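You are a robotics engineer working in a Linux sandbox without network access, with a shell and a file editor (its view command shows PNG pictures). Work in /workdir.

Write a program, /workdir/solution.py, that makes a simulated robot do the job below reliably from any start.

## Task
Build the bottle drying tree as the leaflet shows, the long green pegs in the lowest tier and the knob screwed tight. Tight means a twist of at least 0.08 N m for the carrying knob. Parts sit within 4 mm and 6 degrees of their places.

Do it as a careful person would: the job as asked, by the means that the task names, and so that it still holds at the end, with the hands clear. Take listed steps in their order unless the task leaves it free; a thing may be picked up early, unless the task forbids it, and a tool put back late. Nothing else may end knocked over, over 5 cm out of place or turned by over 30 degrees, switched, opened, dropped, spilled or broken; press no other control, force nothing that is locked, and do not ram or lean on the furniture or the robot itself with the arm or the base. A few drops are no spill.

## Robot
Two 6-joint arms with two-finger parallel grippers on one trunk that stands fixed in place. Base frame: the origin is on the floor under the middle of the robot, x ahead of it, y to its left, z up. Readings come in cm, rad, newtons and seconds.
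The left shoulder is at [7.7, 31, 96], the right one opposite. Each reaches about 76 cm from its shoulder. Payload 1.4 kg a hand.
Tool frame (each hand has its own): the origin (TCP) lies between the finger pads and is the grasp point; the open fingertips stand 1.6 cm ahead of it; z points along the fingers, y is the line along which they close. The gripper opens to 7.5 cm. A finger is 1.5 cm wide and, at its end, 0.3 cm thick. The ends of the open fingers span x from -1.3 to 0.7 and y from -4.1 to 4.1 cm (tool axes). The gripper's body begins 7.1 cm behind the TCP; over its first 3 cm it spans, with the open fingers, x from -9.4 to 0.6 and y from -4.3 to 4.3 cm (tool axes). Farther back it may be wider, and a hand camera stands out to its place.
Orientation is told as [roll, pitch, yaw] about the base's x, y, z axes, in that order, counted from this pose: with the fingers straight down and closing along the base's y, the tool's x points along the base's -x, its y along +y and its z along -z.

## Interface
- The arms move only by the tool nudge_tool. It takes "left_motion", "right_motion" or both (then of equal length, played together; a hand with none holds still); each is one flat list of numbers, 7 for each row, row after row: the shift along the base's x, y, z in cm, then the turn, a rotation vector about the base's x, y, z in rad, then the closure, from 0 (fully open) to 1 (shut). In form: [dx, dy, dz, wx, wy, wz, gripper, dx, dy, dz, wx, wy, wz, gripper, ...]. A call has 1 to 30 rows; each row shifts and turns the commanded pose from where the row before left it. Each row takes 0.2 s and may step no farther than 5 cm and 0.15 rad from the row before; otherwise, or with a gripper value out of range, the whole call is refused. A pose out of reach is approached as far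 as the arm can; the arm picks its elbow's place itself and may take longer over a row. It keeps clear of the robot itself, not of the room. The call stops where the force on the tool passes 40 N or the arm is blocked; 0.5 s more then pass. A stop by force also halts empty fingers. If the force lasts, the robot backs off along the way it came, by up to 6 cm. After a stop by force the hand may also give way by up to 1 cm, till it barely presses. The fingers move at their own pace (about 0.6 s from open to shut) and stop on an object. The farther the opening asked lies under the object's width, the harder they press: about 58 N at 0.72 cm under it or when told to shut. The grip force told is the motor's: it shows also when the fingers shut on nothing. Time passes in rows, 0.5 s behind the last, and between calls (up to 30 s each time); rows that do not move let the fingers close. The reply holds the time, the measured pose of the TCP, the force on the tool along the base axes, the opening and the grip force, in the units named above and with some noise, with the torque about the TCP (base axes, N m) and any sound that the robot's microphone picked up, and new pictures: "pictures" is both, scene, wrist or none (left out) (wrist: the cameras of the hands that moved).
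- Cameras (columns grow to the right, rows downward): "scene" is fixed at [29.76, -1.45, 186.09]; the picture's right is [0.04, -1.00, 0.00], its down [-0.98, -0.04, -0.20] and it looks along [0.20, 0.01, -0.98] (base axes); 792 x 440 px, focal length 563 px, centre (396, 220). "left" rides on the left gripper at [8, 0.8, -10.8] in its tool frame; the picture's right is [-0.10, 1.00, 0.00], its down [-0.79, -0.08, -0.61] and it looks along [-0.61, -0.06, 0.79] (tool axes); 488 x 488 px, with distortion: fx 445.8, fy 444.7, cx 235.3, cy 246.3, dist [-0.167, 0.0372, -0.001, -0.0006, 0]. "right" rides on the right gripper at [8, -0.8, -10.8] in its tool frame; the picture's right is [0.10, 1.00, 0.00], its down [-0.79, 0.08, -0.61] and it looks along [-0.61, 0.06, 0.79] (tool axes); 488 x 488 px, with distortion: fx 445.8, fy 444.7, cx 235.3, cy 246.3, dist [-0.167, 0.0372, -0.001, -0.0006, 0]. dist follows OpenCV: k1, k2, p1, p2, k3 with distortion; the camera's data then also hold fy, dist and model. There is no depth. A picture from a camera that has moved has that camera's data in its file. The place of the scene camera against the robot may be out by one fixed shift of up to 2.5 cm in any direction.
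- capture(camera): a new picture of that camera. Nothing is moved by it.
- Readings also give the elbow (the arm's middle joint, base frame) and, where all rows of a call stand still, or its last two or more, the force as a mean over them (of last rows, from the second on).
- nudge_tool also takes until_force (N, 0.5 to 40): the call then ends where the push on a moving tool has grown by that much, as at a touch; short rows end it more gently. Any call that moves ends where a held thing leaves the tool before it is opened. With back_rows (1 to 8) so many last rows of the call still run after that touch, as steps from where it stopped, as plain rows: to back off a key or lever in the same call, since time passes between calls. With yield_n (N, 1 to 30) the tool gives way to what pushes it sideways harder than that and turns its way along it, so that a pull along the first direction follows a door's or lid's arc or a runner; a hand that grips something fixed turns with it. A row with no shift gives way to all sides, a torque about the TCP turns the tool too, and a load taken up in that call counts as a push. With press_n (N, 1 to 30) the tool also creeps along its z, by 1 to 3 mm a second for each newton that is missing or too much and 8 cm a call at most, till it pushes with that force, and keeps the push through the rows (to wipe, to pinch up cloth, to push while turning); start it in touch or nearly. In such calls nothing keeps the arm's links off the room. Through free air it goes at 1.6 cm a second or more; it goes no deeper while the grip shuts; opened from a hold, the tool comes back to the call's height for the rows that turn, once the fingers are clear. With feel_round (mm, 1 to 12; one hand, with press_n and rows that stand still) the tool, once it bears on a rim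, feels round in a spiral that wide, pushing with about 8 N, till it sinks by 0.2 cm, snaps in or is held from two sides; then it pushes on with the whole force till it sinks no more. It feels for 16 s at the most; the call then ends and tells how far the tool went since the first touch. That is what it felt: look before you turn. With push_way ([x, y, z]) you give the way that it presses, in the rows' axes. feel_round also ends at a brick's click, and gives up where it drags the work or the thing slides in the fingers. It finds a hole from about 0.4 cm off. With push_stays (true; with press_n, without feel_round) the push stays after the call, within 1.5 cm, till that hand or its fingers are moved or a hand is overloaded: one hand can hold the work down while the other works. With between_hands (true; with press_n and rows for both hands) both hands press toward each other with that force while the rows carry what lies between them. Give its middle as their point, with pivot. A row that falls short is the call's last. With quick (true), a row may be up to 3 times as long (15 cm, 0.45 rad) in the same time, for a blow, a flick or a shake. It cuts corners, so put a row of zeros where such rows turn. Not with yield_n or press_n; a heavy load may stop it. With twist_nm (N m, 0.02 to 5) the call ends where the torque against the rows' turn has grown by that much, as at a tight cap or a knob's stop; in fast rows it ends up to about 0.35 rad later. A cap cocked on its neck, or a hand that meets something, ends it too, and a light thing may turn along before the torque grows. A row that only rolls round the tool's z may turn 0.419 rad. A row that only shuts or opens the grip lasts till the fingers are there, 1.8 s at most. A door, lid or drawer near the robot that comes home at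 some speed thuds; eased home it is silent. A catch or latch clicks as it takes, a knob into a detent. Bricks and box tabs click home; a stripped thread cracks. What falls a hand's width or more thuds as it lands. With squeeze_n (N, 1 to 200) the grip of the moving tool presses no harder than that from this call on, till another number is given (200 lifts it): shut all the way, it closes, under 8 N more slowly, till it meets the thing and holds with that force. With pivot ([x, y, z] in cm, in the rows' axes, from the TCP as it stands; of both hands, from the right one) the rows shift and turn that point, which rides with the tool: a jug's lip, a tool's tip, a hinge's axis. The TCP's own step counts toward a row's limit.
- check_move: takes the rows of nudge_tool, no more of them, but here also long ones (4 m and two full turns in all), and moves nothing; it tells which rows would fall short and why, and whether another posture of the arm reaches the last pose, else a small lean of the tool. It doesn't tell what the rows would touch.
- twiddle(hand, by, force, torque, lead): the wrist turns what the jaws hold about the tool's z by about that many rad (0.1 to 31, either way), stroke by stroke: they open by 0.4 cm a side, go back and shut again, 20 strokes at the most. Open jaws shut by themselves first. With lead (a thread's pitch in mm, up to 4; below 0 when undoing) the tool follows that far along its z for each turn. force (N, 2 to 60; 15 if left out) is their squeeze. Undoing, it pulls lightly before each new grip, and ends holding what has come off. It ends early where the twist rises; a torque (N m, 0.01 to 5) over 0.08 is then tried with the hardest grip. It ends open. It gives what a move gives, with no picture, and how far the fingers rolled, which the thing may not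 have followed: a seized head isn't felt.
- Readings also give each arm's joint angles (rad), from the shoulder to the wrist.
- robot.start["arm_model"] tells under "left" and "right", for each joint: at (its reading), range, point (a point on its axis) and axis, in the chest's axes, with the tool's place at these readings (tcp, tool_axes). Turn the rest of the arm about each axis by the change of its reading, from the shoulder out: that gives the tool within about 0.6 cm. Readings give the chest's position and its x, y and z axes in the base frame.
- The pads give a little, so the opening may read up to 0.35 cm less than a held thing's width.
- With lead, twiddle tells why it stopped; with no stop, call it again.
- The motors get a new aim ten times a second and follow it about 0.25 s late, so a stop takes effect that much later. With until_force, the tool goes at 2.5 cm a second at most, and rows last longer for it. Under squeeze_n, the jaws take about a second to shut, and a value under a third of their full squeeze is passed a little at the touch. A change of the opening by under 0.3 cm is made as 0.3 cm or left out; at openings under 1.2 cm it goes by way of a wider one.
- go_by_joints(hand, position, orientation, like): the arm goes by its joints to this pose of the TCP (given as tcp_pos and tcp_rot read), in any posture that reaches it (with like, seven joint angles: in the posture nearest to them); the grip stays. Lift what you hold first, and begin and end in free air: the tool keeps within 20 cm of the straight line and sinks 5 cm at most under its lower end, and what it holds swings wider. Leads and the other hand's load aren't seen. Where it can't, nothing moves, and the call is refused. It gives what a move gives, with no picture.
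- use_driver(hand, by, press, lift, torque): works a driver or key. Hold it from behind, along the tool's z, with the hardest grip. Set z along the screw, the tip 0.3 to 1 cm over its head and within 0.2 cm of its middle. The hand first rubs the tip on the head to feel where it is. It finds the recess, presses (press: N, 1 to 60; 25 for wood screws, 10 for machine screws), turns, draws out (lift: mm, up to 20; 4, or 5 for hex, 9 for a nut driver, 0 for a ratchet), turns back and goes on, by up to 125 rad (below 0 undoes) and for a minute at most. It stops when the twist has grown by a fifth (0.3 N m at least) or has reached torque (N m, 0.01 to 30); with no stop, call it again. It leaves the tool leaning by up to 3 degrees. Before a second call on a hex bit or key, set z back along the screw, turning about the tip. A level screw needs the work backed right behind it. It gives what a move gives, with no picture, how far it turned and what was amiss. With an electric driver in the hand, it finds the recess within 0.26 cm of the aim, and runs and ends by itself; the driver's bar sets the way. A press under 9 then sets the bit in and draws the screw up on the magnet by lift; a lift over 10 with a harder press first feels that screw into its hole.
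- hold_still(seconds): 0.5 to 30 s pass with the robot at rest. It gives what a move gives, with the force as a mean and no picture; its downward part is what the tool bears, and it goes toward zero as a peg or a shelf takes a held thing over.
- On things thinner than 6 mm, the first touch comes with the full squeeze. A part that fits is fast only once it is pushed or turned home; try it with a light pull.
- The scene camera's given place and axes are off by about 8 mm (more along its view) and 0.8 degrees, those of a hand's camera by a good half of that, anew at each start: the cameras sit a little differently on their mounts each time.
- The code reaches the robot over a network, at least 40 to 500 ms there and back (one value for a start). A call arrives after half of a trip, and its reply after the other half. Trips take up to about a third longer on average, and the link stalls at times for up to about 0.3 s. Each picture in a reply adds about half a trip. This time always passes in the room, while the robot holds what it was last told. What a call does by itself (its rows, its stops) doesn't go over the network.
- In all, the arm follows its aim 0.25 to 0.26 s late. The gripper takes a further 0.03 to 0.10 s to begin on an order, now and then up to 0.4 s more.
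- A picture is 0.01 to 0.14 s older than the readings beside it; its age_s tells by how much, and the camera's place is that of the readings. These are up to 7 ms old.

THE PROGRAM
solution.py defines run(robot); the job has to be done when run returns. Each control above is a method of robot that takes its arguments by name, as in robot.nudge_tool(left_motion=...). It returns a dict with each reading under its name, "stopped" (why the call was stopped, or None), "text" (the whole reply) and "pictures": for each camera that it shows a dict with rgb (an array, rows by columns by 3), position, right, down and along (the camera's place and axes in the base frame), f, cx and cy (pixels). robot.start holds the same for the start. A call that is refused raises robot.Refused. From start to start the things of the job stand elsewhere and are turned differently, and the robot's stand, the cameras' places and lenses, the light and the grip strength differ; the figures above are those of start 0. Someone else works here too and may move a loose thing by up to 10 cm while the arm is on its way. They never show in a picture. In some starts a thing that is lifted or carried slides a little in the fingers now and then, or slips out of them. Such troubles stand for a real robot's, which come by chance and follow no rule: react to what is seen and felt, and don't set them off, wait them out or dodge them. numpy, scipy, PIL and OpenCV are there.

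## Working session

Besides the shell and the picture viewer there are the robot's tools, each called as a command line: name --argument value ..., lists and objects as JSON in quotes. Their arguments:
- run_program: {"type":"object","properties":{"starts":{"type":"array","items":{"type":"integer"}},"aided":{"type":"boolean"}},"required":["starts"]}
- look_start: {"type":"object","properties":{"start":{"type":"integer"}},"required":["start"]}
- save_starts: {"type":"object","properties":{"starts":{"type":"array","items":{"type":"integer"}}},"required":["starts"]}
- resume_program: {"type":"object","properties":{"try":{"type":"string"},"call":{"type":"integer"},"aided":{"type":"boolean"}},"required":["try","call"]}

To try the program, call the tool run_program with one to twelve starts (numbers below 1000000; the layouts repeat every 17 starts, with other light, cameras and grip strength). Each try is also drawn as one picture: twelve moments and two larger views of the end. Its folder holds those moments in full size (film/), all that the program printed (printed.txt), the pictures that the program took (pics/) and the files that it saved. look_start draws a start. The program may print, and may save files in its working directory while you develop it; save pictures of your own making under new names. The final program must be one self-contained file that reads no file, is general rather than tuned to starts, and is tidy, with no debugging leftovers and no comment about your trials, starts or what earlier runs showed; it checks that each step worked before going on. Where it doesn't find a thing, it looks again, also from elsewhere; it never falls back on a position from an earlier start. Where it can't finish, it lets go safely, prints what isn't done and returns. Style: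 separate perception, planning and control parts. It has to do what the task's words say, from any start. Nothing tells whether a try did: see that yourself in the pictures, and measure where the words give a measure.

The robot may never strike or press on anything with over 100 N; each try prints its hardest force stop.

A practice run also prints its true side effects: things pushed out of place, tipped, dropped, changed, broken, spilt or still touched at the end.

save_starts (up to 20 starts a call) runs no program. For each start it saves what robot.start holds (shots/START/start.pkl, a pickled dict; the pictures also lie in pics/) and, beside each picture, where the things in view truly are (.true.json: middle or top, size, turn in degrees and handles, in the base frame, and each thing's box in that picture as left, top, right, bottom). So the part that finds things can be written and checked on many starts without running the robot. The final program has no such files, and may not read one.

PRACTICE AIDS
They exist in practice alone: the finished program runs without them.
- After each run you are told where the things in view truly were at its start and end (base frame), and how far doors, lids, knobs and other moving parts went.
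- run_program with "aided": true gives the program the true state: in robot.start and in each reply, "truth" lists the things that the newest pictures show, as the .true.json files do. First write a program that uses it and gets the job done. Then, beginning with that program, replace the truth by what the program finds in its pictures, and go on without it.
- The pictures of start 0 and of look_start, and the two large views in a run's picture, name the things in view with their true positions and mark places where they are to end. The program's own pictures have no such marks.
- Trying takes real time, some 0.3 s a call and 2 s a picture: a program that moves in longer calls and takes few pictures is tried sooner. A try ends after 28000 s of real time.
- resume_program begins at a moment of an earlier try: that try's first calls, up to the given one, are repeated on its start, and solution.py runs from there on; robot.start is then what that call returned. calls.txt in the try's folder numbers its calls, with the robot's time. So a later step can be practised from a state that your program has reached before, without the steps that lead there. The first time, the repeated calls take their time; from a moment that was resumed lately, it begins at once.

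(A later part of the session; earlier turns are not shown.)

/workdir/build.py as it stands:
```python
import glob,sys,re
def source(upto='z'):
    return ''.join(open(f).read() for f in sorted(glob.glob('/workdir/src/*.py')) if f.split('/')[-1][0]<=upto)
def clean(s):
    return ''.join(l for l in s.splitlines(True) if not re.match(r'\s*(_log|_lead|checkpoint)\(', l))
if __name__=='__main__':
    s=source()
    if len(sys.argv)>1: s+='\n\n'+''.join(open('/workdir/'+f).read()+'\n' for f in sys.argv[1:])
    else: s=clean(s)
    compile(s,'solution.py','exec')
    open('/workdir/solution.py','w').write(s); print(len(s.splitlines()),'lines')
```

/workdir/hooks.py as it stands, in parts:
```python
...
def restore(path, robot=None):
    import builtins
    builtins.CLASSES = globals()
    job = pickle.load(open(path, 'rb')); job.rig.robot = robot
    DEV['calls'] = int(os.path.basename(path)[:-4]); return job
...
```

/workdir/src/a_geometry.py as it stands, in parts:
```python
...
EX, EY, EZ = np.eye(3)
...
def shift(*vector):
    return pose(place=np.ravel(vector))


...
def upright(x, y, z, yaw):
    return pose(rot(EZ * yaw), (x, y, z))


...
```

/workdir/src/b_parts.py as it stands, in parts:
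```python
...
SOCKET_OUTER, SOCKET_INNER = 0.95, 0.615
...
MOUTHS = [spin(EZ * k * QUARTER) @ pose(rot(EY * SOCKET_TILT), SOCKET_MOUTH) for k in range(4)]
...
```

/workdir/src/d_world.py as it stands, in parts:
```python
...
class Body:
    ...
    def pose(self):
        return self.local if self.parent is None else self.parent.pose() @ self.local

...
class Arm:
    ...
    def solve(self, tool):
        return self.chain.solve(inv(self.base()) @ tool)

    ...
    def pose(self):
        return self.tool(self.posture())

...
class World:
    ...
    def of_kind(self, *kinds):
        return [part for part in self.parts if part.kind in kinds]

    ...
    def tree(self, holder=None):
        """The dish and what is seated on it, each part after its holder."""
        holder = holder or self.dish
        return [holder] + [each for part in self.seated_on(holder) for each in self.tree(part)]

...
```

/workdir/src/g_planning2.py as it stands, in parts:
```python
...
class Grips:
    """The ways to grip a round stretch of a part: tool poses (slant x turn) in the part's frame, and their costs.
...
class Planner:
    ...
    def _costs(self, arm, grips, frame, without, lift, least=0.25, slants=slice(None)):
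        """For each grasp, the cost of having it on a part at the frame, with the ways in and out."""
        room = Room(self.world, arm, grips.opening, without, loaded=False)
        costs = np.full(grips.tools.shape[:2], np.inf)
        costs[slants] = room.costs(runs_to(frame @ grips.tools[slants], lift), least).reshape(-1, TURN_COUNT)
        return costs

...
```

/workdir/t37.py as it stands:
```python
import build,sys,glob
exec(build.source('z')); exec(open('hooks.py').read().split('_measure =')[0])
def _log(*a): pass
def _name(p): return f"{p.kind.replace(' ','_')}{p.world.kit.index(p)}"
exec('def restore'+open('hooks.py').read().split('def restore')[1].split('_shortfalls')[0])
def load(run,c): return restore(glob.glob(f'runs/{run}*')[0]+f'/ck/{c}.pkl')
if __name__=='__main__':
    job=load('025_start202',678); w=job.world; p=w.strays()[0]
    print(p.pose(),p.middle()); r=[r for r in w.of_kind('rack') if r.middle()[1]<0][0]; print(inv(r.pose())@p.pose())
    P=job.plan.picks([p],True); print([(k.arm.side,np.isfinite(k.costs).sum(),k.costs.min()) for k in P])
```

```bash
cd /workdir && cat src/h_control.py; cat src/b_parts.py
```

```text
# =============================================================================
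# Control 1: moving soft joints exactly, in spite of their friction
# =============================================================================

FULL_SQUEEZE = 200


class Trouble(Exception):
    """A step that did not work out, and the parts that may not be where they were taken to be."""

    def __init__(self, message, *parts):
        super().__init__(message)
        self.parts = parts


def eased(rows):
    """Shares of a way that takes about so many rows, gentle at both ends."""
    shares = np.linspace(0, 1, int(1.15 * rows) + 3)[1:]
    return 0.5 * shares + 0.25 * (1 - np.cos(np.pi * shares))


class Friction:
    """How far the aim of each joint has to lead the joint for it to move: a bias, and a band to either side."""

    def __init__(self, chain):
        self.chain = chain
        self.state = np.zeros((6, 2))
        self.cov = np.tile(np.diag([0.005, 0.003]) ** 2, (6, 1, 1))

    def band(self, q):
        load = np.abs(self.chain.gravity(q))
        usual = np.array([5.0, 3.0, 3.0, 6.0, 10.0, 9.0]) + np.array([0.0, 1.1, 1.4, 4.0, 5.0, 0.0]) * load
        return np.maximum(usual * 1e-3 + self.state[:, 1], 0.001)

    def lead(self, q, ways):
        return self.state[:, 0] + ways * self.band(q)

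    def learn(self, q, lead, ways, travel):
        """Takes in the leads at which the joints that were driven have come to rest."""
        self.cov += np.diag([0.003, 0.0015]) ** 2 * min(travel, 1.5)
        surprise = np.clip(lead - self.lead(q, ways), -0.012, 0.012)
        for k in np.flatnonzero(ways):
            row = np.array([1.0, ways[k]])
            gain = self.cov[k] @ row / (row @ self.cov[k] @ row + 0.003 ** 2)
            self.state[k] += gain * surprise[k]
            self.cov[k] -= np.outer(gain, row @ self.cov[k])


class Hand:
    """Drives one arm along true postures."""

    ROW_SHIFT, ROW_TURN, CALL_ROWS = 4.5, 0.14, 30
    ASTRAY = np.repeat([2.0, 0.07], 3)

    def __init__(self, rig, arm):
        self.rig, self.arm, self.side = rig, arm, arm.side
        self.aim = arm.chain.tool(arm.reading)
        self.friction = Friction(arm.chain)
        self.closure, self.squeeze, self.unsure = 0.0, FULL_SQUEEZE, False
        self.grips, self.deliveries = None, 0

    def lead(self):
        return self.arm.chain.solve(self.aim) - self.arm.reading

    def play(self, aims, **options):
        """Sends the aim through the given poses."""
        rows, here = [], self.aim
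        for aim in aims:
            step = gap(aim, here)
            count = int(max(np.linalg.norm(step[:3]) / self.ROW_SHIFT, np.linalg.norm(step[3:]) / self.ROW_TURN)) + 1
            rows += [step / count] * count
            here = aim
        for first in range(0, len(rows), self.CALL_ROWS):
            batch = rows[first:first + self.CALL_ROWS]
            motion = [float(value) for row in batch for value in (*row, self.closure)]
            reply = self.rig.call("nudge_tool", **{self.side + "_motion": motion}, **options)
            if reply["stopped"] or "out of reach" in reply["text"]:
                self.aim, self.unsure = self.arm.chain.tool(self.arm.reading), not reply["stopped"]
                raise Trouble(f"the {self.side} arm didn't get there: {reply['stopped'] or 'out of reach'}")
            for row in batch:
                self.aim = stepped(self.aim, row)

    def follow(self, postures, free=True):
        """Goes through postures a row apart. `free` says that nothing is touched, so friction can be learnt."""
        arm = self.arm
        start, here, lead, drive = arm.reading, arm.posture(), self.lead(), arm.drive
        aims, runs = [], np.zeros(6)
        for posture in postures:
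            ways = np.sign(posture - here) * (np.abs(posture - here) > 2e-5)
            turning = np.abs(np.where(ways != 0, self.friction.lead(here, ways), lead) - lead) > 0.008
            if turning.any() and np.abs(posture - here) @ JOINT_REACH < 3.0:
                wound_up = np.where(turning, self.friction.lead(here, 0.8 * ways), lead)
                aims.append(arm.reading_for(here, drive) + wound_up)
            runs = np.where(ways * runs < 0, 0.0, runs) + posture - here
            drive = np.where(ways != 0, ways, drive)
            lead = np.where(ways != 0, self.friction.lead(posture, ways), lead)
            aims.append(arm.reading_for(posture, drive) + lead)
            here = posture
        arm.drive = drive
        self.play(arm.chain.tool(np.array(aims + aims[-1:])))
        ways = np.sign(runs) * (np.abs(runs) > 0.015)
        usual = np.where(ways != 0, self.friction.lead(arm.reading, ways), self.lead())
        _lead(self, ways, usual, free)
        astray = np.linalg.norm(gap(self.aim, arm.chain.tool(arm.reading + usual)) / self.ASTRAY) > 1
        if free and (self.unsure or astray):
            self.aim, self.unsure = arm.chain.tool(arm.reading + usual), not ways.all()
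        elif free:
            self.friction.learn(arm.reading, self.lead(), ways, np.linalg.norm(arm.reading - start))

    def travel(self, route, pace=4.0):
        """Goes straight in the joints from posture to posture."""
        postures, here = [], self.arm.posture()
        for there in route:
            shares = eased(np.linalg.norm((there - here) * JOINT_REACH) / pace)
            postures += [here + share * (there - here) for share in shares] + [there]
            here = there
        self.follow(postures[:-1])

    def glide(self, goal, pace=1.0, free=True):
        """Takes the tool straight to the goal."""
        start = self.arm.pose()
        step = gap(goal, start)
        shares = eased(max(np.linalg.norm(step[:3]), 15 * np.linalg.norm(step[3:])) / pace)
        self.follow(self.arm.solve(np.array([stepped(start, step * share) for share in shares])), free)

    def run_up(self, start, goal):
        """Comes to the goal from close by with every joint under way, which repeats better than a small step."""
        first, last = self.arm.solve(start), self.arm.solve(goal)
        more = np.sign(last - first) * np.maximum(self.friction.band(last) - np.abs(last - first), 0)
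        left = np.array([1.0, 1.0, 1.0, 0.75, 0.52, 0.33, 0.18, 0.08, 0.02, 0.0])[:, None]
        self.follow(last + left * (first - last) - left ** 3 * more, free=False)

    def open_to(self, opening, squeeze=FULL_SQUEEZE):
        """Sets the fingers and returns the width at which they have come to rest."""
        self.closure = float(np.clip(1 - opening / FULL_OPENING, 0, 1))
        options = {"squeeze_n": squeeze} if opening == 0 and squeeze != self.squeeze else {}
        self.squeeze = options.get("squeeze_n", self.squeeze)
        self.play([self.aim] * 3, **options)
        return self.arm.opening

    def holds_fast(self):
        """Whether the fingers stand as wide as the stretch that they were shut on."""
        return -0.5 < self.arm.opening - self.grips.width < 0.3

    def twist(self):
        """The torque about the upright that the tool bears, in N m."""
        return self.rig.reply[self.side + "_ft_torque"][2]


class Rig:
    """The robot's controls and cameras, with every reading passed on to the world."""

    def __init__(self, robot, world):
        self.robot, self.world, self.reply = robot, world, robot.start
        self.hands = {side: Hand(self, arm) for side, arm in world.arms.items()}

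    def _ask(self, control, **arguments):
        try:
            return getattr(self.robot, control)(**arguments)
        except self.robot.Refused as refusal:
            raise Trouble(f"{control} was refused: {refusal}") from refusal

    def call(self, control, **arguments):
        self.reply = self._ask(control, **arguments)
        for arm in self.world.arms.values():
            arm.take(self.reply)
        return self.reply

    def sight(self, name):
        picture = self._ask("capture", camera=name)["pictures"][name]
        if name == "scene":
            return Sight(self.world, self.world.scene_camera, picture)
        self.world.arms[name].take_camera(picture)
        return Sight(self.world, self.world.arms[name].camera, picture)


# =============================================================================
# Shapes: solids for hiding and clearance, edges for the cameras
# =============================================================================

def ball_row(a, b, radius, count):
    return np.c_[np.linspace(a, b, count), np.full(count, radius)]


class Solids:
    """Boxes, and cylinders along their own z. A bore below zero marks a box."""

    def __init__(self, frames=(), halves=(), bores=()):
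        self.frames = np.reshape(frames, (-1, 4, 4))
        self.halves = np.reshape(halves, (-1, 3))
        self.bores = np.reshape(bores, -1)

    def __add__(self, other):
        return Solids(np.r_[self.frames, other.frames], np.r_[self.halves, other.halves],
                      np.r_[self.bores, other.bores])

    def moved(self, frame):
        return Solids(frame @ self.frames, self.halves, self.bores)

    def grown(self, margin):
        return Solids(self.frames, self.halves + margin, self.bores)

    def balls(self):
        """Balls (x, y, z, radius) that stand in for the solids."""
        ends = self.frames[:, :3, 2] * np.maximum(self.halves[:, 2:] - 0.6 * self.halves[:, :1], 0.0)
        return np.vstack([ball_row(middle - end, middle + end, half[0], int(2 * half[2] / max(half[0], 1.0)) + 1)
                          for middle, end, half in zip(self.frames[:, :3, 3], ends, self.halves)])

    def clearance(self, centres, radii, enough=4.0):
        """The gap between each ball and the nearest solid, counted up to `enough`."""
        points = centres.reshape(-1, 3)
        radii = np.broadcast_to(radii, centres.shape[:-1]).ravel()
        gaps = np.full(len(points), float(enough))
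        lows, highs = (points - (radii + enough)[:, None]).T.copy(), (points + (radii + enough)[:, None]).T.copy()
        for frame, half, bore in zip(self.frames, self.halves, self.bores):
            span = np.abs(frame[:3, :3]) @ half
            near = np.flatnonzero(lows[2] < frame[2, 3] + span[2])
            for k in range(3):
                near = near[(lows[k, near] < frame[k, 3] + span[k]) & (highs[k, near] > frame[k, 3] - span[k])]
            local = (points[near] - frame[:3, 3]) @ frame[:3, :3]
            over = np.abs(local) - half
            if bore >= 0:
                radial = np.hypot(local[:, 0], local[:, 1])
                over = np.c_[np.maximum(radial - half[0], bore - radial if bore else -np.inf), over[:, 2]]
            distance = np.linalg.norm(np.maximum(over, 0), axis=1) + np.minimum(over.max(1), 0)
            gaps[near] = np.minimum(gaps[near], distance - radii[near])
        return gaps.reshape(centres.shape[:-1])

    def hide(self, points, eye, slack=0.04):
        """For each point, whether a solid lies between it and the eye."""
        axes, origins = self.frames[:, :3, :3], self.frames[:, None, :3, 3]
        start = (points - origins) @ axes
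        ray = (eye - points) @ axes
        ray = np.where(np.abs(ray) < 1e-9, 1e-9, ray)
        half = self.halves[:, None] - slack
        near, far = (-half - start) / ray, (half - start) / ray
        enter = np.maximum(np.minimum(near, far).max(2), 0)
        leave = np.minimum(np.maximum(near, far).min(2), 1)
        a, b, c = ((u[..., :2] * v[..., :2]).sum(2) for u, v in ((ray, ray), (start, ray), (start, start)))
        root = np.sqrt(np.maximum(b * b - a * (c - half[..., 0] ** 2), 0))
        bore = self.bores[:, None]
        enter = np.where(bore >= 0, np.maximum(enter, (-b - root) / a), enter)
        leave = np.where(bore >= 0, np.minimum(leave, (-b + root) / a), leave)
        widest = np.maximum(*(a * t * t + 2 * b * t + c for t in (enter, leave)))
        return ((enter < leave) & ((bore <= 0) | (widest > (bore + slack) ** 2))).any(0)


def block(middle, half, rotation=np.eye(3)):
    return Solids(pose(rotation, middle), half, -1.0)


def rod(a, b, radius, bore=0.0):
    a, b = np.array(a, float), np.array(b, float)
    axis = unit(b - a)
    return Solids(pose(aligning(EZ, axis * (1 if axis[2] >= 0 else -1)), (a + b) / 2),
                  (radius, radius, np.linalg.norm(b - a) / 2), bore)


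class Shape:
    """A part in its own frame, standing on z = 0."""

    def __init__(self, colour, girth, spacing=0.35):
        self.colour, self.girth, self.spacing = colour, girth, spacing
        self.solids = Solids()
        self.points, self.tangents, self.core = np.zeros((3, 0, 3))
        self.flanks = []

    def _edge(self, points, tangents):
        self.points = np.r_[self.points, points]
        self.tangents = np.r_[self.tangents, np.broadcast_to(tangents, points.shape)]

    def _along(self, a, b):
        count = max(2, round(np.linalg.norm(b - a) / self.spacing))
        return a + ((np.arange(count) + 0.5) / count)[:, None] * (b - a)

    def bar(self, a, b):
        self._edge(self._along(a, b), unit(b - a))

    def ring(self, centre, radius, axis=EZ):
        count = int(np.clip(2 * np.pi * radius / self.spacing, 14, 110))
        angles = np.arange(count) * 2 * np.pi / count
        spokes = np.c_[np.cos(angles), np.sin(angles), np.zeros(count)] @ aligning(EZ, axis).T
        self._edge(centre + radius * spokes, cross(axis, spokes))

    def flank(self, a, b, radius):
        self.flanks.append((a, b, radius))
        self.core = np.r_[self.core, self._along(a, b)[1::2]]

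    def square(self, frame, half_x, half_y, low, high=None):
        """The edges of a rectangle at one height, or of the block between two heights."""
        corners = np.array([[1, 1], [-1, 1], [-1, -1], [1, -1]]) * [half_x, half_y]
        for here, there in zip(corners, np.roll(corners, 1, 0)):
            for z in (low,) if high is None else (low, high):
                self.bar(*carry(frame, [[*here, z], [*there, z]]))
            if high is not None:
                self.bar(*carry(frame, [[*here, low], [*here, high]]))

    def outline(self, eye):
        """Points on the edges, and the edges' directions, as seen from the eye."""
        points, tangents = [self.points], [self.tangents]
        for a, b, radius in self.flanks:
            axis = unit(b - a)
            toward = eye - a - axis * np.dot(eye - a, axis)
            lean = radius / max(np.linalg.norm(toward), radius)
            for sign in (1, -1):
                out = radius * (lean * unit(toward) + sign * np.sqrt(1 - lean * lean) * cross(axis, unit(toward)))
                points.append(self._along(a, b) + out)
                tangents.append(np.broadcast_to(axis, points[-1].shape))
        return np.vstack(points), np.vstack(tangents)

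    def resting(self, rotation):
        """The pose in which it lies on z = 0 when turned so, with its middle over the origin."""
        middle = rotation @ self.core.mean(0)
        return pose(rotation, (-middle[0], -middle[1], -(self.points @ rotation[2]).min()))


# =============================================================================
# The parts of the kit
# =============================================================================

DISH_RADIUS, DISH_RIM, DISH_FLOOR, DISH_BOSS = 12.2, 2.83, 0.5, 3.5
COLUMN_RADIUS, COLUMN_HEIGHT = 1.9, 7.5
PLUG_HALF, PLUG_HEIGHT, PLUG_CHAMFER = 1.0, 2.0, 0.24
STUD_RADIUS, STUD_HEIGHT = 0.54, 1.4
SOCKET_TILT, SOCKET_MOUTH, SOCKET_DEPTH = np.radians(40), (4.29, 0.0, 3.59), 2.4
SOCKET_OUTER, SOCKET_INNER = 0.95, 0.615
PEG_RADIUS, PEG_LENGTHS = 0.6, {"green": 13.0, "white": 9.5}
RACK_HALF, RACK_HEIGHT, RACK_FLOOR = (7.0, 4.6), 3.2, 0.8
KNOB_RADIUS, KNOB_HEIGHT, KNOB_CHAMFER, KNOB_STEM, KNOB_STEM_RADIUS = 2.17, 3.4, 0.3, 1.6, 1.2

MOUTHS = [spin(EZ * k * QUARTER) @ pose(rot(EY * SOCKET_TILT), SOCKET_MOUTH) for k in range(4)]


def add_plug(shape, frame):
    shoulder, top = PLUG_HEIGHT - PLUG_CHAMFER, PLUG_HALF - PLUG_CHAMFER
    shape.solids += block(EZ * shoulder / 2, (PLUG_HALF, PLUG_HALF, shoulder / 2)).moved(frame)
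    shape.solids += block(EZ * PLUG_HEIGHT / 2, (top, top, PLUG_HEIGHT / 2)).moved(frame)
    shape.square(frame, PLUG_HALF, PLUG_HALF, 0.0, shoulder)
    shape.square(frame, top, top, PLUG_HEIGHT)
    return shape


def add_stud(shape, frame):
    foot, top = carry(frame, [0 * EZ, STUD_HEIGHT * EZ])
    shape.solids += rod(foot, top, STUD_RADIUS)
    shape.flank(foot, top, STUD_RADIUS)
    shape.ring(top, STUD_RADIUS)
    shape.ring(foot, STUD_RADIUS)
    return shape


def dish_shape():
    shape = Shape("red", 2 * DISH_RADIUS)
    shape.solids += rod(0 * EZ, DISH_FLOOR * EZ, 11.65) + rod(DISH_FLOOR * EZ, 1.8 * EZ, 11.75, 11.4)
    shape.solids += rod(1.8 * EZ, DISH_RIM * EZ, 12.05, 11.8) + rod(0 * EZ, DISH_BOSS * EZ, 2.065)
    for height, radius in ((DISH_RIM, DISH_RADIUS), (DISH_RIM, 11.84), (0.72, 11.256), (0.0, 11.65),
                           (0.72, 3.4), (1.8, 2.065), (DISH_BOSS, 2.065)):
        shape.ring(height * EZ, radius)
    shape.flank(1.8 * EZ, DISH_BOSS * EZ, 2.065)
    shape.core = turns(2, np.arange(24) * np.pi / 12) @ [11.0, 0.0, 2.0]
    return shape


def tier_shape():
    shape = Shape("red", 8.0)
    shape.solids += rod(0 * EZ, COLUMN_HEIGHT * EZ, COLUMN_RADIUS)
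    shape.flank(0 * EZ, COLUMN_HEIGHT * EZ, COLUMN_RADIUS)
    for height in (0.0, COLUMN_HEIGHT):
        shape.ring(height * EZ, COLUMN_RADIUS)
    for mouth in MOUTHS:
        end, axis = mouth[:3, 3], mouth[:3, 2]
        shape.solids += rod(end - 3.7 * axis, end, SOCKET_OUTER)
        shape.flank(end - 3.4 * axis, end - 0.1 * axis, SOCKET_OUTER)
        shape.ring(end, SOCKET_OUTER, axis)
        shape.ring(end, SOCKET_INNER, axis)
    return shape


def peg_shape(colour):
    shape, length = Shape(colour, 2 * PEG_RADIUS, 0.25), PEG_LENGTHS[colour]
    shape.solids += rod(0.1 * EZ, (length - 0.1) * EZ, PEG_RADIUS)
    shape.flank(0.15 * EZ, (length - 0.15) * EZ, PEG_RADIUS)
    for height in (0.07, length - 0.07):
        shape.ring(height * EZ, PEG_RADIUS - 0.03)
    return shape


def rack_shape():
    shape = Shape("wood", 2 * RACK_HALF[1])
    shape.solids += block(EZ * RACK_HEIGHT / 2, (*RACK_HALF, RACK_HEIGHT / 2))
    shape.square(np.eye(4), *RACK_HALF, 0.0, RACK_HEIGHT)
    shape.core = np.array([(x, y, RACK_HEIGHT) for x in (-6.3, -2.3, 2.3, 6.3) for y in (-4.0, 0.0, 4.0)])
    return shape


def knob_shape():
    shape = Shape("black", 2 * KNOB_RADIUS, 0.25)
    low, high, face = KNOB_STEM + KNOB_CHAMFER, KNOB_HEIGHT - KNOB_CHAMFER, KNOB_RADIUS - KNOB_CHAMFER - 0.03
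    shape.solids += rod(0 * EZ, KNOB_STEM * EZ, KNOB_STEM_RADIUS) + rod(low * EZ, high * EZ, KNOB_RADIUS)
    shape.solids += rod(KNOB_STEM * EZ, KNOB_HEIGHT * EZ, face)
    shape.flank(0 * EZ, KNOB_STEM * EZ, KNOB_STEM_RADIUS)
    shape.flank(low * EZ, high * EZ, KNOB_RADIUS)
    for height, radius in ((0.0, KNOB_STEM_RADIUS), (KNOB_STEM, face), (low, KNOB_RADIUS), (high, KNOB_RADIUS),
                           (KNOB_HEIGHT, face)):
        shape.ring(height * EZ, radius)
    return shape


STACK = ("tier", "tier", "top tier", "knob")
DISH_SEAT = shift(EZ * DISH_BOSS)
TIER_SEAT = upright(0.0, 0.0, COLUMN_HEIGHT, np.pi / 4)
PEG_SEATS = [mouth @ shift(-EZ * SOCKET_DEPTH) for mouth in MOUTHS]
RACK_SEATS = [shift(x, y, RACK_FLOOR) for x in (-4.6, 0.0, 4.6) for y in (-2.4, 2.4)]
SHAPES = {"bare dish": dish_shape(), "dish": add_plug(dish_shape(), DISH_SEAT),
          "bare tier": tier_shape(), "tier": add_plug(tier_shape(), TIER_SEAT),
          "top tier": add_stud(tier_shape(), TIER_SEAT),
          "plug": add_plug(Shape("red", 2.0, 0.2), np.eye(4)), "stud": add_stud(Shape("red", 1.0, 0.2), np.eye(4)),
          "peg": peg_shape("green"), "green": peg_shape("green"), "white": peg_shape("white"),
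          "rack": rack_shape(), "knob": knob_shape()}


def tipped(kind, tilt):
    """A part tipped by so many degrees toward +x; a tier has two of its sockets down."""
    return SHAPES[kind].resting(rot(EY * np.radians(tilt)) @ rot(EZ * np.pi / 4))
```

```bash
cd /workdir && cat src/d_world.py
```

```text
# =============================================================================
# Perception 1: what is known of the world, kept by a Kalman filter
# =============================================================================

TABLE_HEIGHT, UNKNOWN_FROM, PROUD = 74.0, 70.0, 0.3
TABLE_TOP = block((70.0, 0.0, -2.0), (45.0, 110.0, 2.0))


def spread_of(across, height, tilt, yaw):
    """The variances of a pose in its parent's axes."""
    return np.diag(np.square([across, across, height, tilt, tilt, yaw]))


class Body:
    """A rigid thing whose pose is known, up to some error, relative to its parent."""

    def __init__(self, world, kind, parent, local, spread):
        self.world, self.kind = world, kind
        self.slot = world.enrol(self, 6)
        self.attach(parent, local, spread)

    @property
    def shape(self):
        return SHAPES[self.kind]

    def attach(self, parent, local, spread):
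        self.parent, self.local, self.seat = parent, local, None
        cov = self.world.cov
        cov[self.slot], cov[:, self.slot] = 0.0, 0.0
        cov[self.slot, self.slot] = spread

    def settle(self, parent, seat, spread, height=0.0):
        """Takes the body to sit in a seat of its parent, with variances given in the seat's axes."""
        axes = both(seat[:3, :3])
        self.attach(parent, seat @ shift(EZ * height), axes @ spread @ axes.T)
        self.seat = seat

    def misfit(self):
        """How far the body lies from its seat: shift and turn, in the seat's axes."""
        return gap(inv(self.seat) @ self.local, np.eye(4))

    def way_out(self):
        return EZ if self.seat is None else (self.parent.pose() @ self.seat)[:3, 2]

    def lose(self):
        """Gives up where the body is; its last pose stays as a hint."""
        self.attach(None, self.pose(), 0.0)

    @property
    def placed(self):
        if self is self.world.table or isinstance(self.parent, Arm):
            return True
        return self.parent is not None and self.parent.placed

    @contextlib.contextmanager
    def supposed(self, local):
        """Lets the body stand elsewhere for a while, to try how that would be."""
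        true, self.local = self.local, local
        try:
            yield
        finally:
            self.local = true

    def middle(self):
        return carry(self.pose(), self.shape.core.mean(0))

    def loosen(self, spread, pivot=(0.0, 0.0, 0.0)):
        """Allows for an unseen move about a point of the body."""
        arm = lever(-self.local[:3, :3] @ pivot)
        self.world.cov[self.slot, self.slot] += arm @ spread @ arm.T

    def correct(self, step):
        self.local = stepped(self.local, step)

    def pose(self):
        return self.local if self.parent is None else self.parent.pose() @ self.local

    def sensitivity(self):
        """How the pose in the base frame follows from the errors that the filter keeps."""
        out, axes = np.zeros((6, len(self.world.cov))), np.eye(3)
        if self.parent is not None:
            axes = self.parent.pose()[:3, :3]
            out = lever(axes @ self.local[:3, 3]) @ self.parent.sensitivity()
        out[:, self.slot] = both(axes)
        return out

    def rests_on(self, other):
        return self is other or (isinstance(self.parent, Body) and self.parent.rests_on(other))

    def solids(self):
        return self.shape.solids.moved(self.pose())


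class Arm:
    """An arm as it truly is: its readings, and the errors that set the links off from them."""

    # The errors: six joint offsets, their drift, their backlash, the sag of three joints, and the pose of the base.
    OFFSET, DRIFT, FLEX, BASE = slice(0, 6), slice(6, 12), slice(18, 21), slice(21, 27)
    DRIFT_SIZE = np.array([1.5, 2.0, 2.5, 3.0, 3.0, 3.0]) * 1e-3
    DRIFT_RANGE = 0.8

    def __init__(self, world, start, side):
        self.world, self.side, self.chain = world, side, Chain(start, side)
        self.slot = world.enrol(self, 27)
        self.errors = np.zeros(27)
        self.errors[self.FLEX] = [0.001, 0.0015, 0.003]
        sigmas = np.r_[0.02, 0.02, 0.02, 0.07, 0.03, 0.04, self.DRIFT_SIZE, np.full(6, 1e-3), 1e-3, 1.5e-3, 2e-3,
                       2.0, 2.0, 2.0, 0.005, 0.005, 0.002]
        world.cov[self.slot, self.slot] = np.diag(sigmas ** 2)
        self.reading, self.drive, self.opening = None, np.zeros(6), FULL_OPENING
        self.take(start)
        self.mount = inv(self.chain.tool(self.reading)) @ camera_pose(start["pictures"][side])
        self.camera = Body(world, "camera", self, self.mount, spread_of(0.4, 0.5, 0.008, 0.008))
        world.fuse(self.sensitivity(), np.diag([1.5 ** -2] * 3 + [0.0] * 3), np.zeros(6))

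    def take(self, reply):
        """Takes in new readings; the finely told place of the tool sharpens the rounded joint angles."""
        q = np.array(reply[self.side + "_joint angles"], float)[REAL_JOINTS]
        told = pose(Rotation.from_euler("xyz", reply[self.side + "_tcp_rot"]).as_matrix() @ FINGERS_DOWN,
                    reply[self.side + "_tcp_pos"])
        weights = np.array([0.04] * 3 + [0.7] * 3)
        rows = weights[:, None] * self.chain.jacobian(q)
        q += np.linalg.solve(rows.T @ rows + np.eye(6), rows.T @ (weights * gap(told, self.chain.tool(q))))
        self.opening = reply[self.side + "_grip_width"]
        self._moved_to(q)

    def take_camera(self, picture):
        """Takes in the readings that the place of the hand's camera stands for."""
        self._moved_to(self.chain.solve(camera_pose(picture) @ inv(self.mount)))

    def _moved_to(self, q):
        if self.reading is not None and np.linalg.norm(q - self.reading) > 0.003:
            self._fade(np.exp(-np.linalg.norm(q - self.reading) / self.DRIFT_RANGE))
        self.reading, self.terms = q, self.error_terms(q, self.drive)

    def _fade(self, kept):
        index = np.arange(self.slot.start, self.slot.stop)[self.DRIFT]
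        cov = self.world.cov
        self.errors[self.DRIFT] *= kept
        cov[index] *= kept
        cov[:, index] *= kept
        cov[index, index] += (1 - kept ** 2) * self.DRIFT_SIZE ** 2

    def error_terms(self, q, drive):
        return np.c_[np.eye(6), np.eye(6), np.diag(drive), np.diag(self.chain.gravity(q))[:, 1:4]]

    def correct(self, step):
        self.errors += step

    def base(self):
        return stepped(shift(self.chain.root), self.errors[self.BASE]) @ shift(-self.chain.root)

    def posture(self):
        return self.reading + self.terms @ self.errors[:21]

    def reading_for(self, posture, drive):
        return posture - self.error_terms(posture, drive) @ self.errors[:21]

    def solve(self, tool):
        return self.chain.solve(inv(self.base()) @ tool)

    def tool(self, posture):
        return self.base() @ self.chain.tool(posture)

    def pose(self):
        return self.tool(self.posture())

    def jacobian(self, posture):
        return both(self.base()[:3, :3]) @ self.chain.jacobian(posture)

    def sensitivity(self):
        out = np.zeros((6, len(self.world.cov)))
        out[:, self.slot] = np.c_[self.jacobian(self.posture()) @ self.terms,
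                                  lever(self.pose()[:3, 3] - self.chain.root)]
        return out

    def hand_solids(self, opening):
        finger = FINGER_SOLIDS.moved(shift(EY * opening / 2))
        return finger + finger.moved(MIRROR) + PALM_SOLIDS

    def solids(self, with_camera=True):
        links = self.base() @ np.array(self.chain.links(self.posture()))
        solids = self.hand_solids(self.opening).moved(links[5])
        for link, shape in LINK_SOLIDS.items():
            solids += shape.moved(links[link])
        return solids + block(-1.5 * EZ, (1.4, 1.4, 1.4)).moved(self.camera.pose()) if with_camera else solids


def camera_pose(picture):
    return pose(orthonormal(np.c_[picture["right"], picture["down"], picture["along"]]), picture["position"])


class World:
    """The arms, the cameras and the parts, with one covariance for all their errors."""

    def __init__(self, start):
        self.members, self.cov, self.kit, self.area = [], np.zeros((0, 0)), [], None
        self.arms = {side: Arm(self, start, side) for side in SIDES}
        self.scene_camera = Body(self, "camera", None, camera_pose(start["pictures"]["scene"]),
                                 spread_of(1.5, 1.8, 0.012, 0.012))
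        self.table = Body(self, "table", None, shift(EZ * TABLE_HEIGHT), spread_of(0.0, 0.7, 0.0005, 0.0))
        self.dish = self.add("bare dish")
        for kind in ("rack", "rack", "bare tier", "bare tier", "bare tier", "knob"):
            part = self.add(kind)
            for hole in RACK_SEATS if kind == "rack" else ():
                self.add("peg").settle(part, hole, spread_of(0.04, 0.02, 0.01, 0.0))

    def enrol(self, member, size):
        self.members.append(member)
        self.cov = np.pad(self.cov, (0, size))
        return slice(len(self.cov) - size, len(self.cov))

    def add(self, kind):
        self.kit.append(Body(self, kind, None, np.eye(4), 0.0))
        return self.kit[-1]

    @property
    def parts(self):
        """The parts whose places are known."""
        return [part for part in self.kit if part.placed]

    def lost(self):
        return [part for part in self.kit if part.parent is None]

    def of_kind(self, *kinds):
        return [part for part in self.parts if part.kind in kinds]

    def on(self, holder):
        return [part for part in self.kit if part.parent is holder]

    def seated_on(self, holder):
        return [part for part in self.on(holder) if part.seat is not None]

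    def tree(self, holder=None):
        """The dish and what is seated on it, each part after its holder."""
        holder = holder or self.dish
        return [holder] + [each for part in self.seated_on(holder) for each in self.tree(part)]

    def tiers(self):
        return [part for part in self.tree() if "tier" in part.kind]

    def free_seats(self, holder):
        """The empty holes of a rack or sockets of a tier."""
        taken = [part.seat[:3, 3] for part in self.seated_on(holder)]
        return [seat for seat in (RACK_SEATS if holder.kind == "rack" else PEG_SEATS)
                if all(np.linalg.norm(place - seat[:3, 3]) > 1.0 for place in taken)]

    def strays(self):
        """The parts that are out of place: fallen over, in the dish, out of their racks, or short of their seats."""
        loose = [part for part in self.parts if part.seat is None and not isinstance(part.parent, Arm)
                 and (part.parent is self.dish or part.local[2, 2] < 0.99 or part.kind in PEG_LENGTHS)]
        return loose + [part for part in self.parts if part.seat is not None and part.kind != "knob"
                        and part.misfit()[2] > PROUD and not self.seated_on(part)]

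    def under(self, part):
        """What a part rests on, from the table up."""
        return self.under(part.parent) + [part.parent] if part.parent in self.kit else []

    def held_by(self, arm):
        return next(iter(self.on(arm)), None)

    def furniture(self):
        """The table, and the room that other things may take: beyond the kit, or where it isn't known."""
        beyond = max([part.middle()[0] + 8.0 for part in self.on(self.table)] + [UNKNOWN_FROM])
        solids = TABLE_TOP + block((beyond + 20.0, 0.0, 0.0), (20.0, 110.0, 28.0))
        if not self.dish.placed and self.tiers():
            solids += block((60.0, 0.0, 0.0), (28.0, 30.0, 8.0 + COLUMN_HEIGHT * len(self.tiers())))
        if self.area is None or any(part.kind not in PEG_LENGTHS for part in self.lost()):
            solids += block((68.0, 0.0, 7.0), (36.0, 60.0, 7.0))
        return solids.moved(self.table.pose())

    def solids(self, without=()):
        return sum((part.solids() for part in self.parts if part not in without), Solids())

    def relation(self, frame, body):
        """The body's pose in another's frame, how it follows from the filter's errors, and its variances."""
        here, there = frame.pose(), body.pose()
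        rows = both(here[:3, :3].T) @ (body.sensitivity() - lever(there[:3, 3] - here[:3, 3]) @ frame.sensitivity())
        return inv(here) @ there, rows, rows @ self.cov @ rows.T

    def fuse(self, rows, information, pull):
        """Takes in a measurement of rows @ errors, given as its information and information times value."""
        shared = self.cov @ rows.T
        gain = shared @ np.linalg.inv(np.eye(len(rows)) + information @ rows @ shared)
        step = gain @ pull
        self.cov -= gain @ information @ shared.T
        self.cov = (self.cov + self.cov.T) / 2
        for member in self.members:
            member.correct(step[member.slot])
```

```bash
cd /workdir && cat > t49.py <<'E'
from t37 import *
job=load('034_start1011',218)
w=job.world; arm=w.arms['left']
print(arm.chain.low,arm.chain.high,arm.errors[:6].round(3),arm.errors[21:27].round(3), w.arms['right'].errors[:6].round(3), w.arms['right'].errors[21:27].round(3))
tier=[p for p in w.of_kind('tier') if p not in w.tree()][0]
def far(gl,yaw,lift=4.0,least=0.0,y=32.4):
    best=None
    for x in np.arange(78,92,0.5):
        tier.local=upright(x,y,0,yaw); ok=None
        for g in gl:
            c=job.plan._costs(arm,g,tier.pose(),[tier],lift*EZ,least)
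            if np.isfinite(c).any():
                k=np.unravel_index(c.argmin(),c.shape); T=tier.pose()@g.tools[k]; ok=(x,np.round(arm.solve(T),2).tolist(),round(np.degrees(np.arccos(-T[2,2]))))
        if ok is None: break
        best=ok
    return best
S=lambda back,down=0.6,op=3.6:[Grips(m@shift(-EZ*down),2*SOCKET_OUTER,op,0,{back:range(-110,111,10)}) for m in MOUTHS]
C=lambda back:[Grips(shift(EZ*6.4),3.8,6.0,30,{back:range(-110,131,5)})]
P=lambda back:[Grips(shift(EZ*8.5),2.0,4.0,30,{back:range(-110,131,5)})]
for yaw in (0,0.4,0.78,1.2):
    print('yaw',yaw)
    for name,gl in (('sock0',S(0.0)),('sock0.9',S(0.9)),('sock1.2',S(1.2)),('sock1.2 d0.4',S(1.2,0.4)),('col0.9',C(0.9)),('col1.3',C(1.3)),('plug0',P(0.0)),('plug1.1',P(1.1)),('plug1.8',P(1.8))):
        print('  ',name,far(gl,yaw), 'lift1.5',(far(gl,yaw,1.5) or [0])[0])
E
python3 t49.py; python3 - <<'E'
import pickle,numpy as np
L=pickle.load(open('/workdir/layouts.pkl','rb')); print(type(L), list(L)[:2] if not isinstance(L,dict) else list(L.items())[:1])
E
```

```text
[-2.58 -1.54  0.03 -1.54  0.03 -2.06] [3.02 2.06 3.05 1.54 3.11 2.06] [-0.    0.01 -0.02 -0.08 -0.01 -0.03] [-2.57 -0.39 -0.09  0.   -0.01 -0.  ] [-0.01  0.   -0.01  0.04  0.02 -0.01] [-0.02 -0.01 -0.37  0.   -0.01 -0.  ]
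yaw 0
   sock0 (np.float64(79.0), [-0.11, 1.51, 0.56, 0.05, 1.09, -0.86], 63) lift1.5 79.0
   sock0.9 (np.float64(80.0), [0.02, 1.49, 0.59, 0.02, 1.98, 0.81], 63) lift1.5 80.0
   sock1.2 (np.float64(80.5), [0.02, 1.52, 0.53, 0.05, 1.98, 0.81], 63) lift1.5 80.5
   sock1.2 d0.4 (np.float64(80.5), [0.02, 1.5, 0.57, 0.04, 1.98, 0.81], 63) lift1.5 80.5
   col0.9 (np.float64(78.0), [-0.05, 1.47, 0.59, -0.13, 1.53, -0.02], 70) lift1.5 78.0
   col1.3 (np.float64(78.5), [-0.05, 1.48, 0.57, -0.12, 1.53, -0.02], 70) lift1.5 78.5
   plug0 (np.float64(79.0), [-0.05, 1.53, 0.55, -0.32, 1.52, -0.01], 80) lift1.5 79.0
   plug1.1 (np.float64(80.0), [-0.05, 1.52, 0.57, -0.33, 1.52, -0.01], 80) lift1.5 80.0
   plug1.8 (np.float64(80.5), [-0.05, 1.49, 0.62, -0.35, 1.52, -0.01], 80) lift1.5 80.5
yaw 0.4
   sock0 (np.float64(79.5), [-0.05, 1.5, 0.63, -0.05, 1.22, -0.92], 64) lift1.5 79.5
   sock0.9 (np.float64(81.5), [-0.04, 1.56, 0.54, -0.11, 1.31, -0.76], 68) lift1.5 81.5
   sock1.2 (np.float64(81.5), [-0.04, 1.52, 0.61, -0.14, 1.31, -0.76], 68) lift1.5 81.5
   sock1.2 d0.4 (np.float64(81.5), [-0.04, 1.51, 0.63, -0.16, 1.31, -0.76], 68) lift1.5 81.5
   col0.9 (np.float64(78.0), [-0.03, 1.47, 0.59, -0.13, 1.59, 0.01], 70) lift1.5 78.0
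   col1.3 (np.float64(78.5), [-0.03, 1.48, 0.57, -0.12, 1.59, 0.01], 70) lift1.5 78.5
   plug0 (np.float64(79.0), [-0.03, 1.53, 0.55, -0.33, 1.59, 0.0], 80) lift1.5 79.0
   plug1.1 (np.float64(80.0), [-0.03, 1.52, 0.58, -0.34, 1.59, 0.0], 80) lift1.5 80.0
   plug1.8 (np.float64(80.5), [-0.03, 1.49, 0.62, -0.36, 1.59, 0.0], 80) lift1.5 80.5
yaw 0.78
   sock0 (np.float64(79.5), [0.01, 1.53, 0.61, -0.13, 1.4, -0.84], 66) lift1.5 79.5
   sock0.9 (np.float64(80.5), [0.0, 1.53, 0.58, -0.1, 1.4, -0.84], 66) lift1.5 80.5
   sock1.2 (np.float64(81.0), [0.0, 1.56, 0.52, -0.07, 1.4, -0.84], 66) lift1.5 81.0
   sock1.2 d0.4 (np.float64(81.0), [0.0, 1.54, 0.55, -0.09, 1.4, -0.84], 66) lift1.5 81.0
   col0.9 (np.float64(78.0), [-0.03, 1.47, 0.59, -0.13, 1.62, 0.02], 70) lift1.5 78.0
   col1.3 (np.float64(78.5), [-0.03, 1.48, 0.56, -0.11, 1.62, 0.02], 70) lift1.5 78.5
   plug0 (np.float64(79.0), [-0.03, 1.53, 0.55, -0.32, 1.63, 0.01], 80) lift1.5 79.0
   plug1.1 (np.float64(80.0), [-0.02, 1.52, 0.57, -0.33, 1.63, 0.01], 80) lift1.5 80.0
   plug1.8 (np.float64(80.5), [-0.02, 1.49, 0.61, -0.35, 1.63, 0.01], 80) lift1.5 80.5
yaw 1.2
   sock0 (np.float64(80.0), [-0.04, 1.55, 0.52, -0.0, 1.87, 0.89], 64) lift1.5 80.0
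   sock0.9 (np.float64(80.5), [-0.03, 1.5, 0.6, -0.03, 1.87, 0.9], 64) lift1.5 80.5
   sock1.2 (np.float64(81.0), [-0.03, 1.53, 0.54, -0.0, 1.87, 0.9], 64) lift1.5 81.0
   sock1.2 d0.4 (np.float64(81.0), [-0.03, 1.51, 0.57, -0.02, 1.87, 0.9], 64) lift1.5 81.0
   col0.9 (np.float64(78.0), [-0.05, 1.47, 0.59, -0.13, 1.5, -0.03], 70) lift1.5 78.0
   col1.3 (np.float64(78.5), [-0.05, 1.48, 0.56, -0.11, 1.5, -0.03], 70) lift1.5 78.5
   plug0 (np.float64(79.0), [-0.05, 1.54, 0.54, -0.32, 1.5, -0.01], 80) lift1.5 79.0
   plug1.1 (np.float64(80.0), [-0.05, 1.52, 0.57, -0.33, 1.5, -0.01], 80) lift1.5 80.0
   plug1.8 (np.float64(80.5), [-0.05, 1.5, 0.61, -0.35, 1.5, -0.01], 80) lift1.5 80.5
<class 'dict'> [(0, [('dish', 56.1, -7.5, np.float64(1.2566370614359172)), ('tier', 69.5, 17.6, np.float64(-0.9424777960769379)), ('tier', 56.8, 36.3, np.float64(3.036872898470133)), ('top tier', 80.9, -36.1, np.float64(2.3387411976724017)), ('rack', np.float64(49.61379646239904), np.float64(17.194018778065), -1.455079016549226), ('rack', np.float64(50.35804037515033), np.float64(-33.031520594581394), -1.3059796049163777), ('knob', np.float64(67.22137356122718), np.float64(-36.57482098911102), 1.430418485286109e-09)])]
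```

```bash
cd /workdir && cat > t50.py <<'E'
from t37 import *
import os,pickle
L=pickle.load(open('layouts.pkl','rb'))
for k,v in L.items():
    print(k,[(n[:3],round(float(np.hypot(x-7.7,abs(y)-31)))) for n,x,y,_ in v if n!='rack' and n!='dish'])
for run in sorted(glob.glob('runs/*/ck')):
    cs=sorted(int(f[:-4]) for f in os.listdir(run))
    if len(cs)<4 or run<'runs/023': continue
    try: job=restore(f'{run}/{cs[-1]}.pkl')
    except Exception as e: print(run,'x',repr(e)[:50]); continue
    print(run,[a.errors[21:24].round(1).tolist() for a in job.world.arms.values()])
E
python3 t50.py; cat x7.py x8.py x2.py; sed -n 1,200p hooks.py
```

```text
0 [('tie', 63), ('tie', 49), ('top', 73), ('kno', 60)]
1 [('tie', 67), ('tie', 64), ('top', 60), ('kno', 52)]
2 [('tie', 59), ('tie', 69), ('top', 56), ('kno', 59)]
3 [('tie', 60), ('tie', 55), ('top', 70), ('kno', 57)]
4 [('tie', 49), ('tie', 56), ('top', 52), ('kno', 28)]
5 [('tie', 64), ('tie', 59), ('top', 63), ('kno', 61)]
6 [('tie', 72), ('tie', 65), ('top', 65), ('kno', 62)]
7 [('tie', 51), ('tie', 61), ('top', 75), ('kno', 56)]
8 [('tie', 54), ('tie', 66), ('top', 60), ('kno', 52)]
9 [('tie', 54), ('tie', 50), ('top', 55), ('kno', 35)]
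10 [('tie', 66), ('tie', 66), ('top', 61), ('kno', 68)]
11 [('tie', 60), ('tie', 49), ('top', 56), ('kno', 58)]
12 [('tie', 58), ('tie', 58), ('top', 53), ('kno', 64)]
13 [('tie', 58), ('tie', 53), ('top', 52), ('kno', 61)]
14 [('tie', 65), ('tie', 56), ('top', 63), ('kno', 52)]
15 [('tie', 53), ('tie', 54), ('top', 58), ('kno', 52)]
16 [('tie', 69), ('tie', 52), ('top', 55), ('kno', 36)]
runs/023_start107/ck [[0.4, -0.4, -0.2], [0.1, 0.1, -0.1]]
runs/023_start129/ck [[0.3, 0.3, -0.3], [0.9, 0.2, -0.4]]
runs/023_start143/ck [[0.8, 0.4, -0.4], [0.1, 0.6, -0.3]]
runs/023_start17/ck [[-1.6, -0.1, -0.2], [-1.6, -0.3, 0.2]]
runs/024_start205/ck [[0.4, -0.1, -0.2], [0.9, 0.2, -0.5]]
runs/025_start201/ck [[-2.0, -0.7, -0.1], [-0.5, -0.9, -0.0]]
runs/025_start202/ck [[-1.8, 0.1, -0.0], [-0.3, 0.1, -0.2]]
runs/025_start203/ck [[-0.3, -0.1, -0.2], [-0.1, -0.7, -0.2]]
runs/025_start205/ck [[0.0, -0.3, -0.3], [0.4, -0.2, -0.3]]
runs/026_start206/ck [[0.5, 0.3, -0.4], [-1.8, -0.0, 0.1]]
runs/026_start207/ck [[0.9, 0.1, -0.3], [-0.9, 0.5, -0.0]]
runs/026_start208/ck [[-1.7, 0.7, -0.2], [1.4, 0.5, -0.7]]
runs/026_start209/ck [[-0.6, -0.4, -0.3], [-0.4, 0.2, -0.2]]
runs/026_start210/ck [[-2.0, -0.2, -0.1], [0.4, -0.1, -0.5]]
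runs/026_start211/ck [[0.7, 0.7, -0.4], [0.0, 1.0, -0.4]]
runs/028_start207/ck [[0.5, -0.4, -0.3], [-1.0, -0.2, 0.1]]
runs/028_start208/ck [[-1.7, 0.8, -0.2], [1.4, 0.5, -0.7]]
runs/028_start209/ck [[-0.6, 0.1, -0.2], [-0.2, 0.6, -0.2]]
runs/028_start210/ck [[-1.1, 0.5, -0.1], [0.6, 0.6, -0.5]]
runs/028_start211/ck [[0.8, 0.3, -0.5], [0.7, 0.6, -0.4]]
runs/028_start212/ck [[-2.5, 0.4, 0.1], [-0.1, 0.8, -0.3]]
runs/029_start213/ck [[-0.5, 0.3, -0.4], [0.7, 0.5, -0.5]]
runs/029_start214/ck [[1.2, 0.3, -0.3], [1.4, 0.3, -0.5]]
runs/029_start215/ck [[-0.4, -0.7, -0.2], [0.6, -0.5, -0.4]]
runs/029_start216/ck [[0.9, 0.6, -0.4], [-0.9, 0.5, -0.2]]
runs/029_start217/ck [[-1.1, 0.6, 0.1], [-1.3, 0.4, -0.1]]
runs/029_start218/ck [[-1.7, -0.4, 0.1], [-0.5, -0.7, -0.2]]
runs/029_start219/ck [[-0.5, -0.2, -0.1], [0.6, -0.2, -0.4]]
runs/029_start220/ck [[0.8, 0.1, -0.1], [0.8, -0.6, -0.3]]
runs/029_start221/ck [[-1.3, -0.6, -0.3], [-1.4, -0.9, -0.1]]
runs/029_start222/ck [[1.0, -0.1, -0.3], [1.5, 0.1, -0.6]]
runs/031_start217/ck [[-1.1, -0.0, 0.1], [-1.5, -0.2, -0.1]]
runs/034_start1011/ck [[-2.6, -0.4, -0.1], [-0.0, -0.0, -0.4]]
def run(robot):
    robot = Counted(robot)
    job = restore('/workdir/runs/029_start217/ck/580.pkl', robot)
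    job.rig.reply = robot.start
    job.rig.hands['right'].open_to(0.0)
    job.recover(Trouble('x'))
    job.build(); job.let_go(); print(job.shortfalls())
def run(robot):
    job = Job(Counted(robot)); step = job.step
    def limited():
        if len(job.world.tiers()) > 1 or job.plan.setbacks > 3: job.done = True
        else: Job.step(job)
    Job.limited = staticmethod(limited)
    trouble = None
    for _ in range(30):
        try:
            if trouble: job.recover(trouble)
            limited(); trouble, job.plan.setbacks = None, 0; checkpoint(job, 'step')
        except Trouble as setback:
            print('Setback:', setback); _log('TROUBLE', DEV['calls'], setback)
            trouble, job.plan.setbacks = setback, job.plan.setbacks + 1; checkpoint(job, 'trouble')
        if job.done: break
    report(job)
_run = run
def run(robot):
    _run(Counted(robot))
# ---- development hooks (never part of the final program) ----
import pickle, json, os, time, sys
np.set_printoptions(precision=2, suppress=True, linewidth=170)
DEV = dict(calls=0, n=0, job=None, truth={}, verbose=1)
def _log(*a):
    if not a: return
    with open('log.txt', 'a') as f: print(*a, file=f)
class Counted:
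    def __init__(s, robot): s.r = robot; s.start = robot.start; s.Refused = robot.Refused
    def __getattr__(s, name):
        f = getattr(s.r, name)
        def g(**kw):
            DEV['calls'] += 1
            r = f(**kw)
            if r.get('truth'):
                DEV['truth'] = r['truth']
                if kw.get('camera') == 'scene':
                    with open('truth.txt', 'a') as f_: print(DEV['calls'], json.dumps(r['truth']), file=f_)
            if r.get('stopped'): _log('STOPPED', DEV['calls'], name, r['stopped'])
            if name != 'capture':
                extra = [l for l in r['text'].split('\n') if l.split(':')[0].replace('left_','').replace('right_','') not in ('time_s','tcp_pos','tcp_rot','force','ft_torque','grip_width','grip_force','joint angles','elbow','chest position','chest axes','mean force') and 'joints allow' not in l]
                if extra: _log('TEXT', DEV['calls'], name, extra)
            return r
        return g
_play = Hand.play
def play(self, aims, **o):
    _play(self, aims, **o)
    if DEV['verbose'] > 1:
        r = self.rig.reply
        _log(f"   P{DEV['calls']} {self.side} q{self.arm.reading} lead{np.round(self.lead()*1e3)} bias{np.round(self.friction.state[:,0]*1e3)} F{r[self.side+'_force']} T{r[self.side+'_ft_torque']} w{self.arm.opening}")
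Hand.play = play
def _lead(hand, ways, usual, free):
    g = gap(hand.aim, hand.arm.chain.tool(hand.arm.reading + usual))
    with open('leads.txt', 'a') as f: print(json.dumps([DEV['calls'], hand.side, bool(free), hand.arm.reading.tolist(), hand.lead().tolist(), ways.tolist(), usual.tolist(), g.tolist(), bool(hand.arm.world.held_by(hand.arm))]), file=f)
    if free and np.linalg.norm(g / hand.ASTRAY) > 1: _log('ASTRAY', DEV['calls'], hand.side, g)
def _name(p): return f"{p.kind.replace(' ','_')}{p.world.kit.index(p)}"
_measure = Sight.measure
def measure(self, part, sighted=False):
    before = inv(self.camera.pose()) @ part.pose()
    ok = _measure(self, part, sighted); f = self.fits[part]
    if f.share > 0:
        g = gap(f.frame, before)
        _log(f"   c{DEV['calls']} {_name(part):12s} {'ok ' if ok else 'BAD'} sh{f.share:.2f} q{f.quality:.2f} t{f.tint:.2f} s{f.surprise:.1f} mm{np.round(g[:3]*10,1)} deg{np.round(np.degrees(g[3:]),1)}")
        if not hasattr(self, 'marks'):
            self.marks = []; self.name = f"ov/{DEV['calls']:03d}"; os.makedirs('ov', exist_ok=True)
            cv2.imwrite(self.name + '.jpg', self.view.rgb[:, :, ::-1], [cv2.IMWRITE_JPEG_QUALITY, 92])
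        self.marks.append((_name(part), ok, f.outline.at(f.frame)[0] if len(f.outline.points) else np.zeros((0, 2))))
        pickle.dump(self.marks, open(self.name + '.pkl', 'wb'))
    return ok
Sight.measure = measure
_lose = Body.lose
def lose(self):
    _log('LOSE', DEV['calls'], _name(self), self.pose()[:3, 3]); _lose(self)
Body.lose = lose
def report(job):
    w = job.world
    for a in w.arms.values():
        sd = np.sqrt(np.diag(w.cov))[a.slot]
        _log(a.side, 'off', 1000 * a.errors[:6], 'sd', 1000 * sd[:6], '\n   lash', 1000 * a.errors[12:18], 'flex', 1000 * a.errors[18:21], 'base', a.errors[21:24], 'cam', gap(a.camera.local, a.mount) * [1, 1, 1, 1000, 1000, 1000])
    for p in w.parts:
        if p.kind not in ('green', 'white'): _log(_name(p), p.pose()[:3, 3], round(np.degrees(heading(p.pose())), 1))
    _log('table', w.table.local[2, 3])
def checkpoint(job, tag):
    robot, job.rig.robot = job.rig.robot, None
    reply, job.rig.reply = job.rig.reply, None
    class P(pickle.Pickler):
        def reducer_override(s, o):
            if isinstance(o, type) and globals().get(o.__name__) is o and o.__module__ == __name__: return eval, (f"__import__('builtins').CLASSES['{o.__name__}']",)
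            return NotImplemented
    os.makedirs('ck', exist_ok=True)
    P(open(f"ck/{DEV['calls']}.pkl", 'wb')).dump(job); job.rig.robot, job.rig.reply = robot, reply
    _log(f"== CHECKPOINT {DEV['calls']} {tag} t={reply['time_s'] if reply else 0} cpu={time.process_time():.0f}")
def restore(path, robot=None):
    import builtins
    builtins.CLASSES = globals()
    job = pickle.load(open(path, 'rb')); job.rig.robot = robot
    DEV['calls'] = int(os.path.basename(path)[:-4]); return job
_shortfalls = Job.shortfalls
def shortfalls(self):
    for part in self.world.tree()[1:]: _log("FINAL", _name(part), part.misfit() * [10, 10, 10, 57, 57, 57])
    return _shortfalls(self)
Job.shortfalls = shortfalls
```

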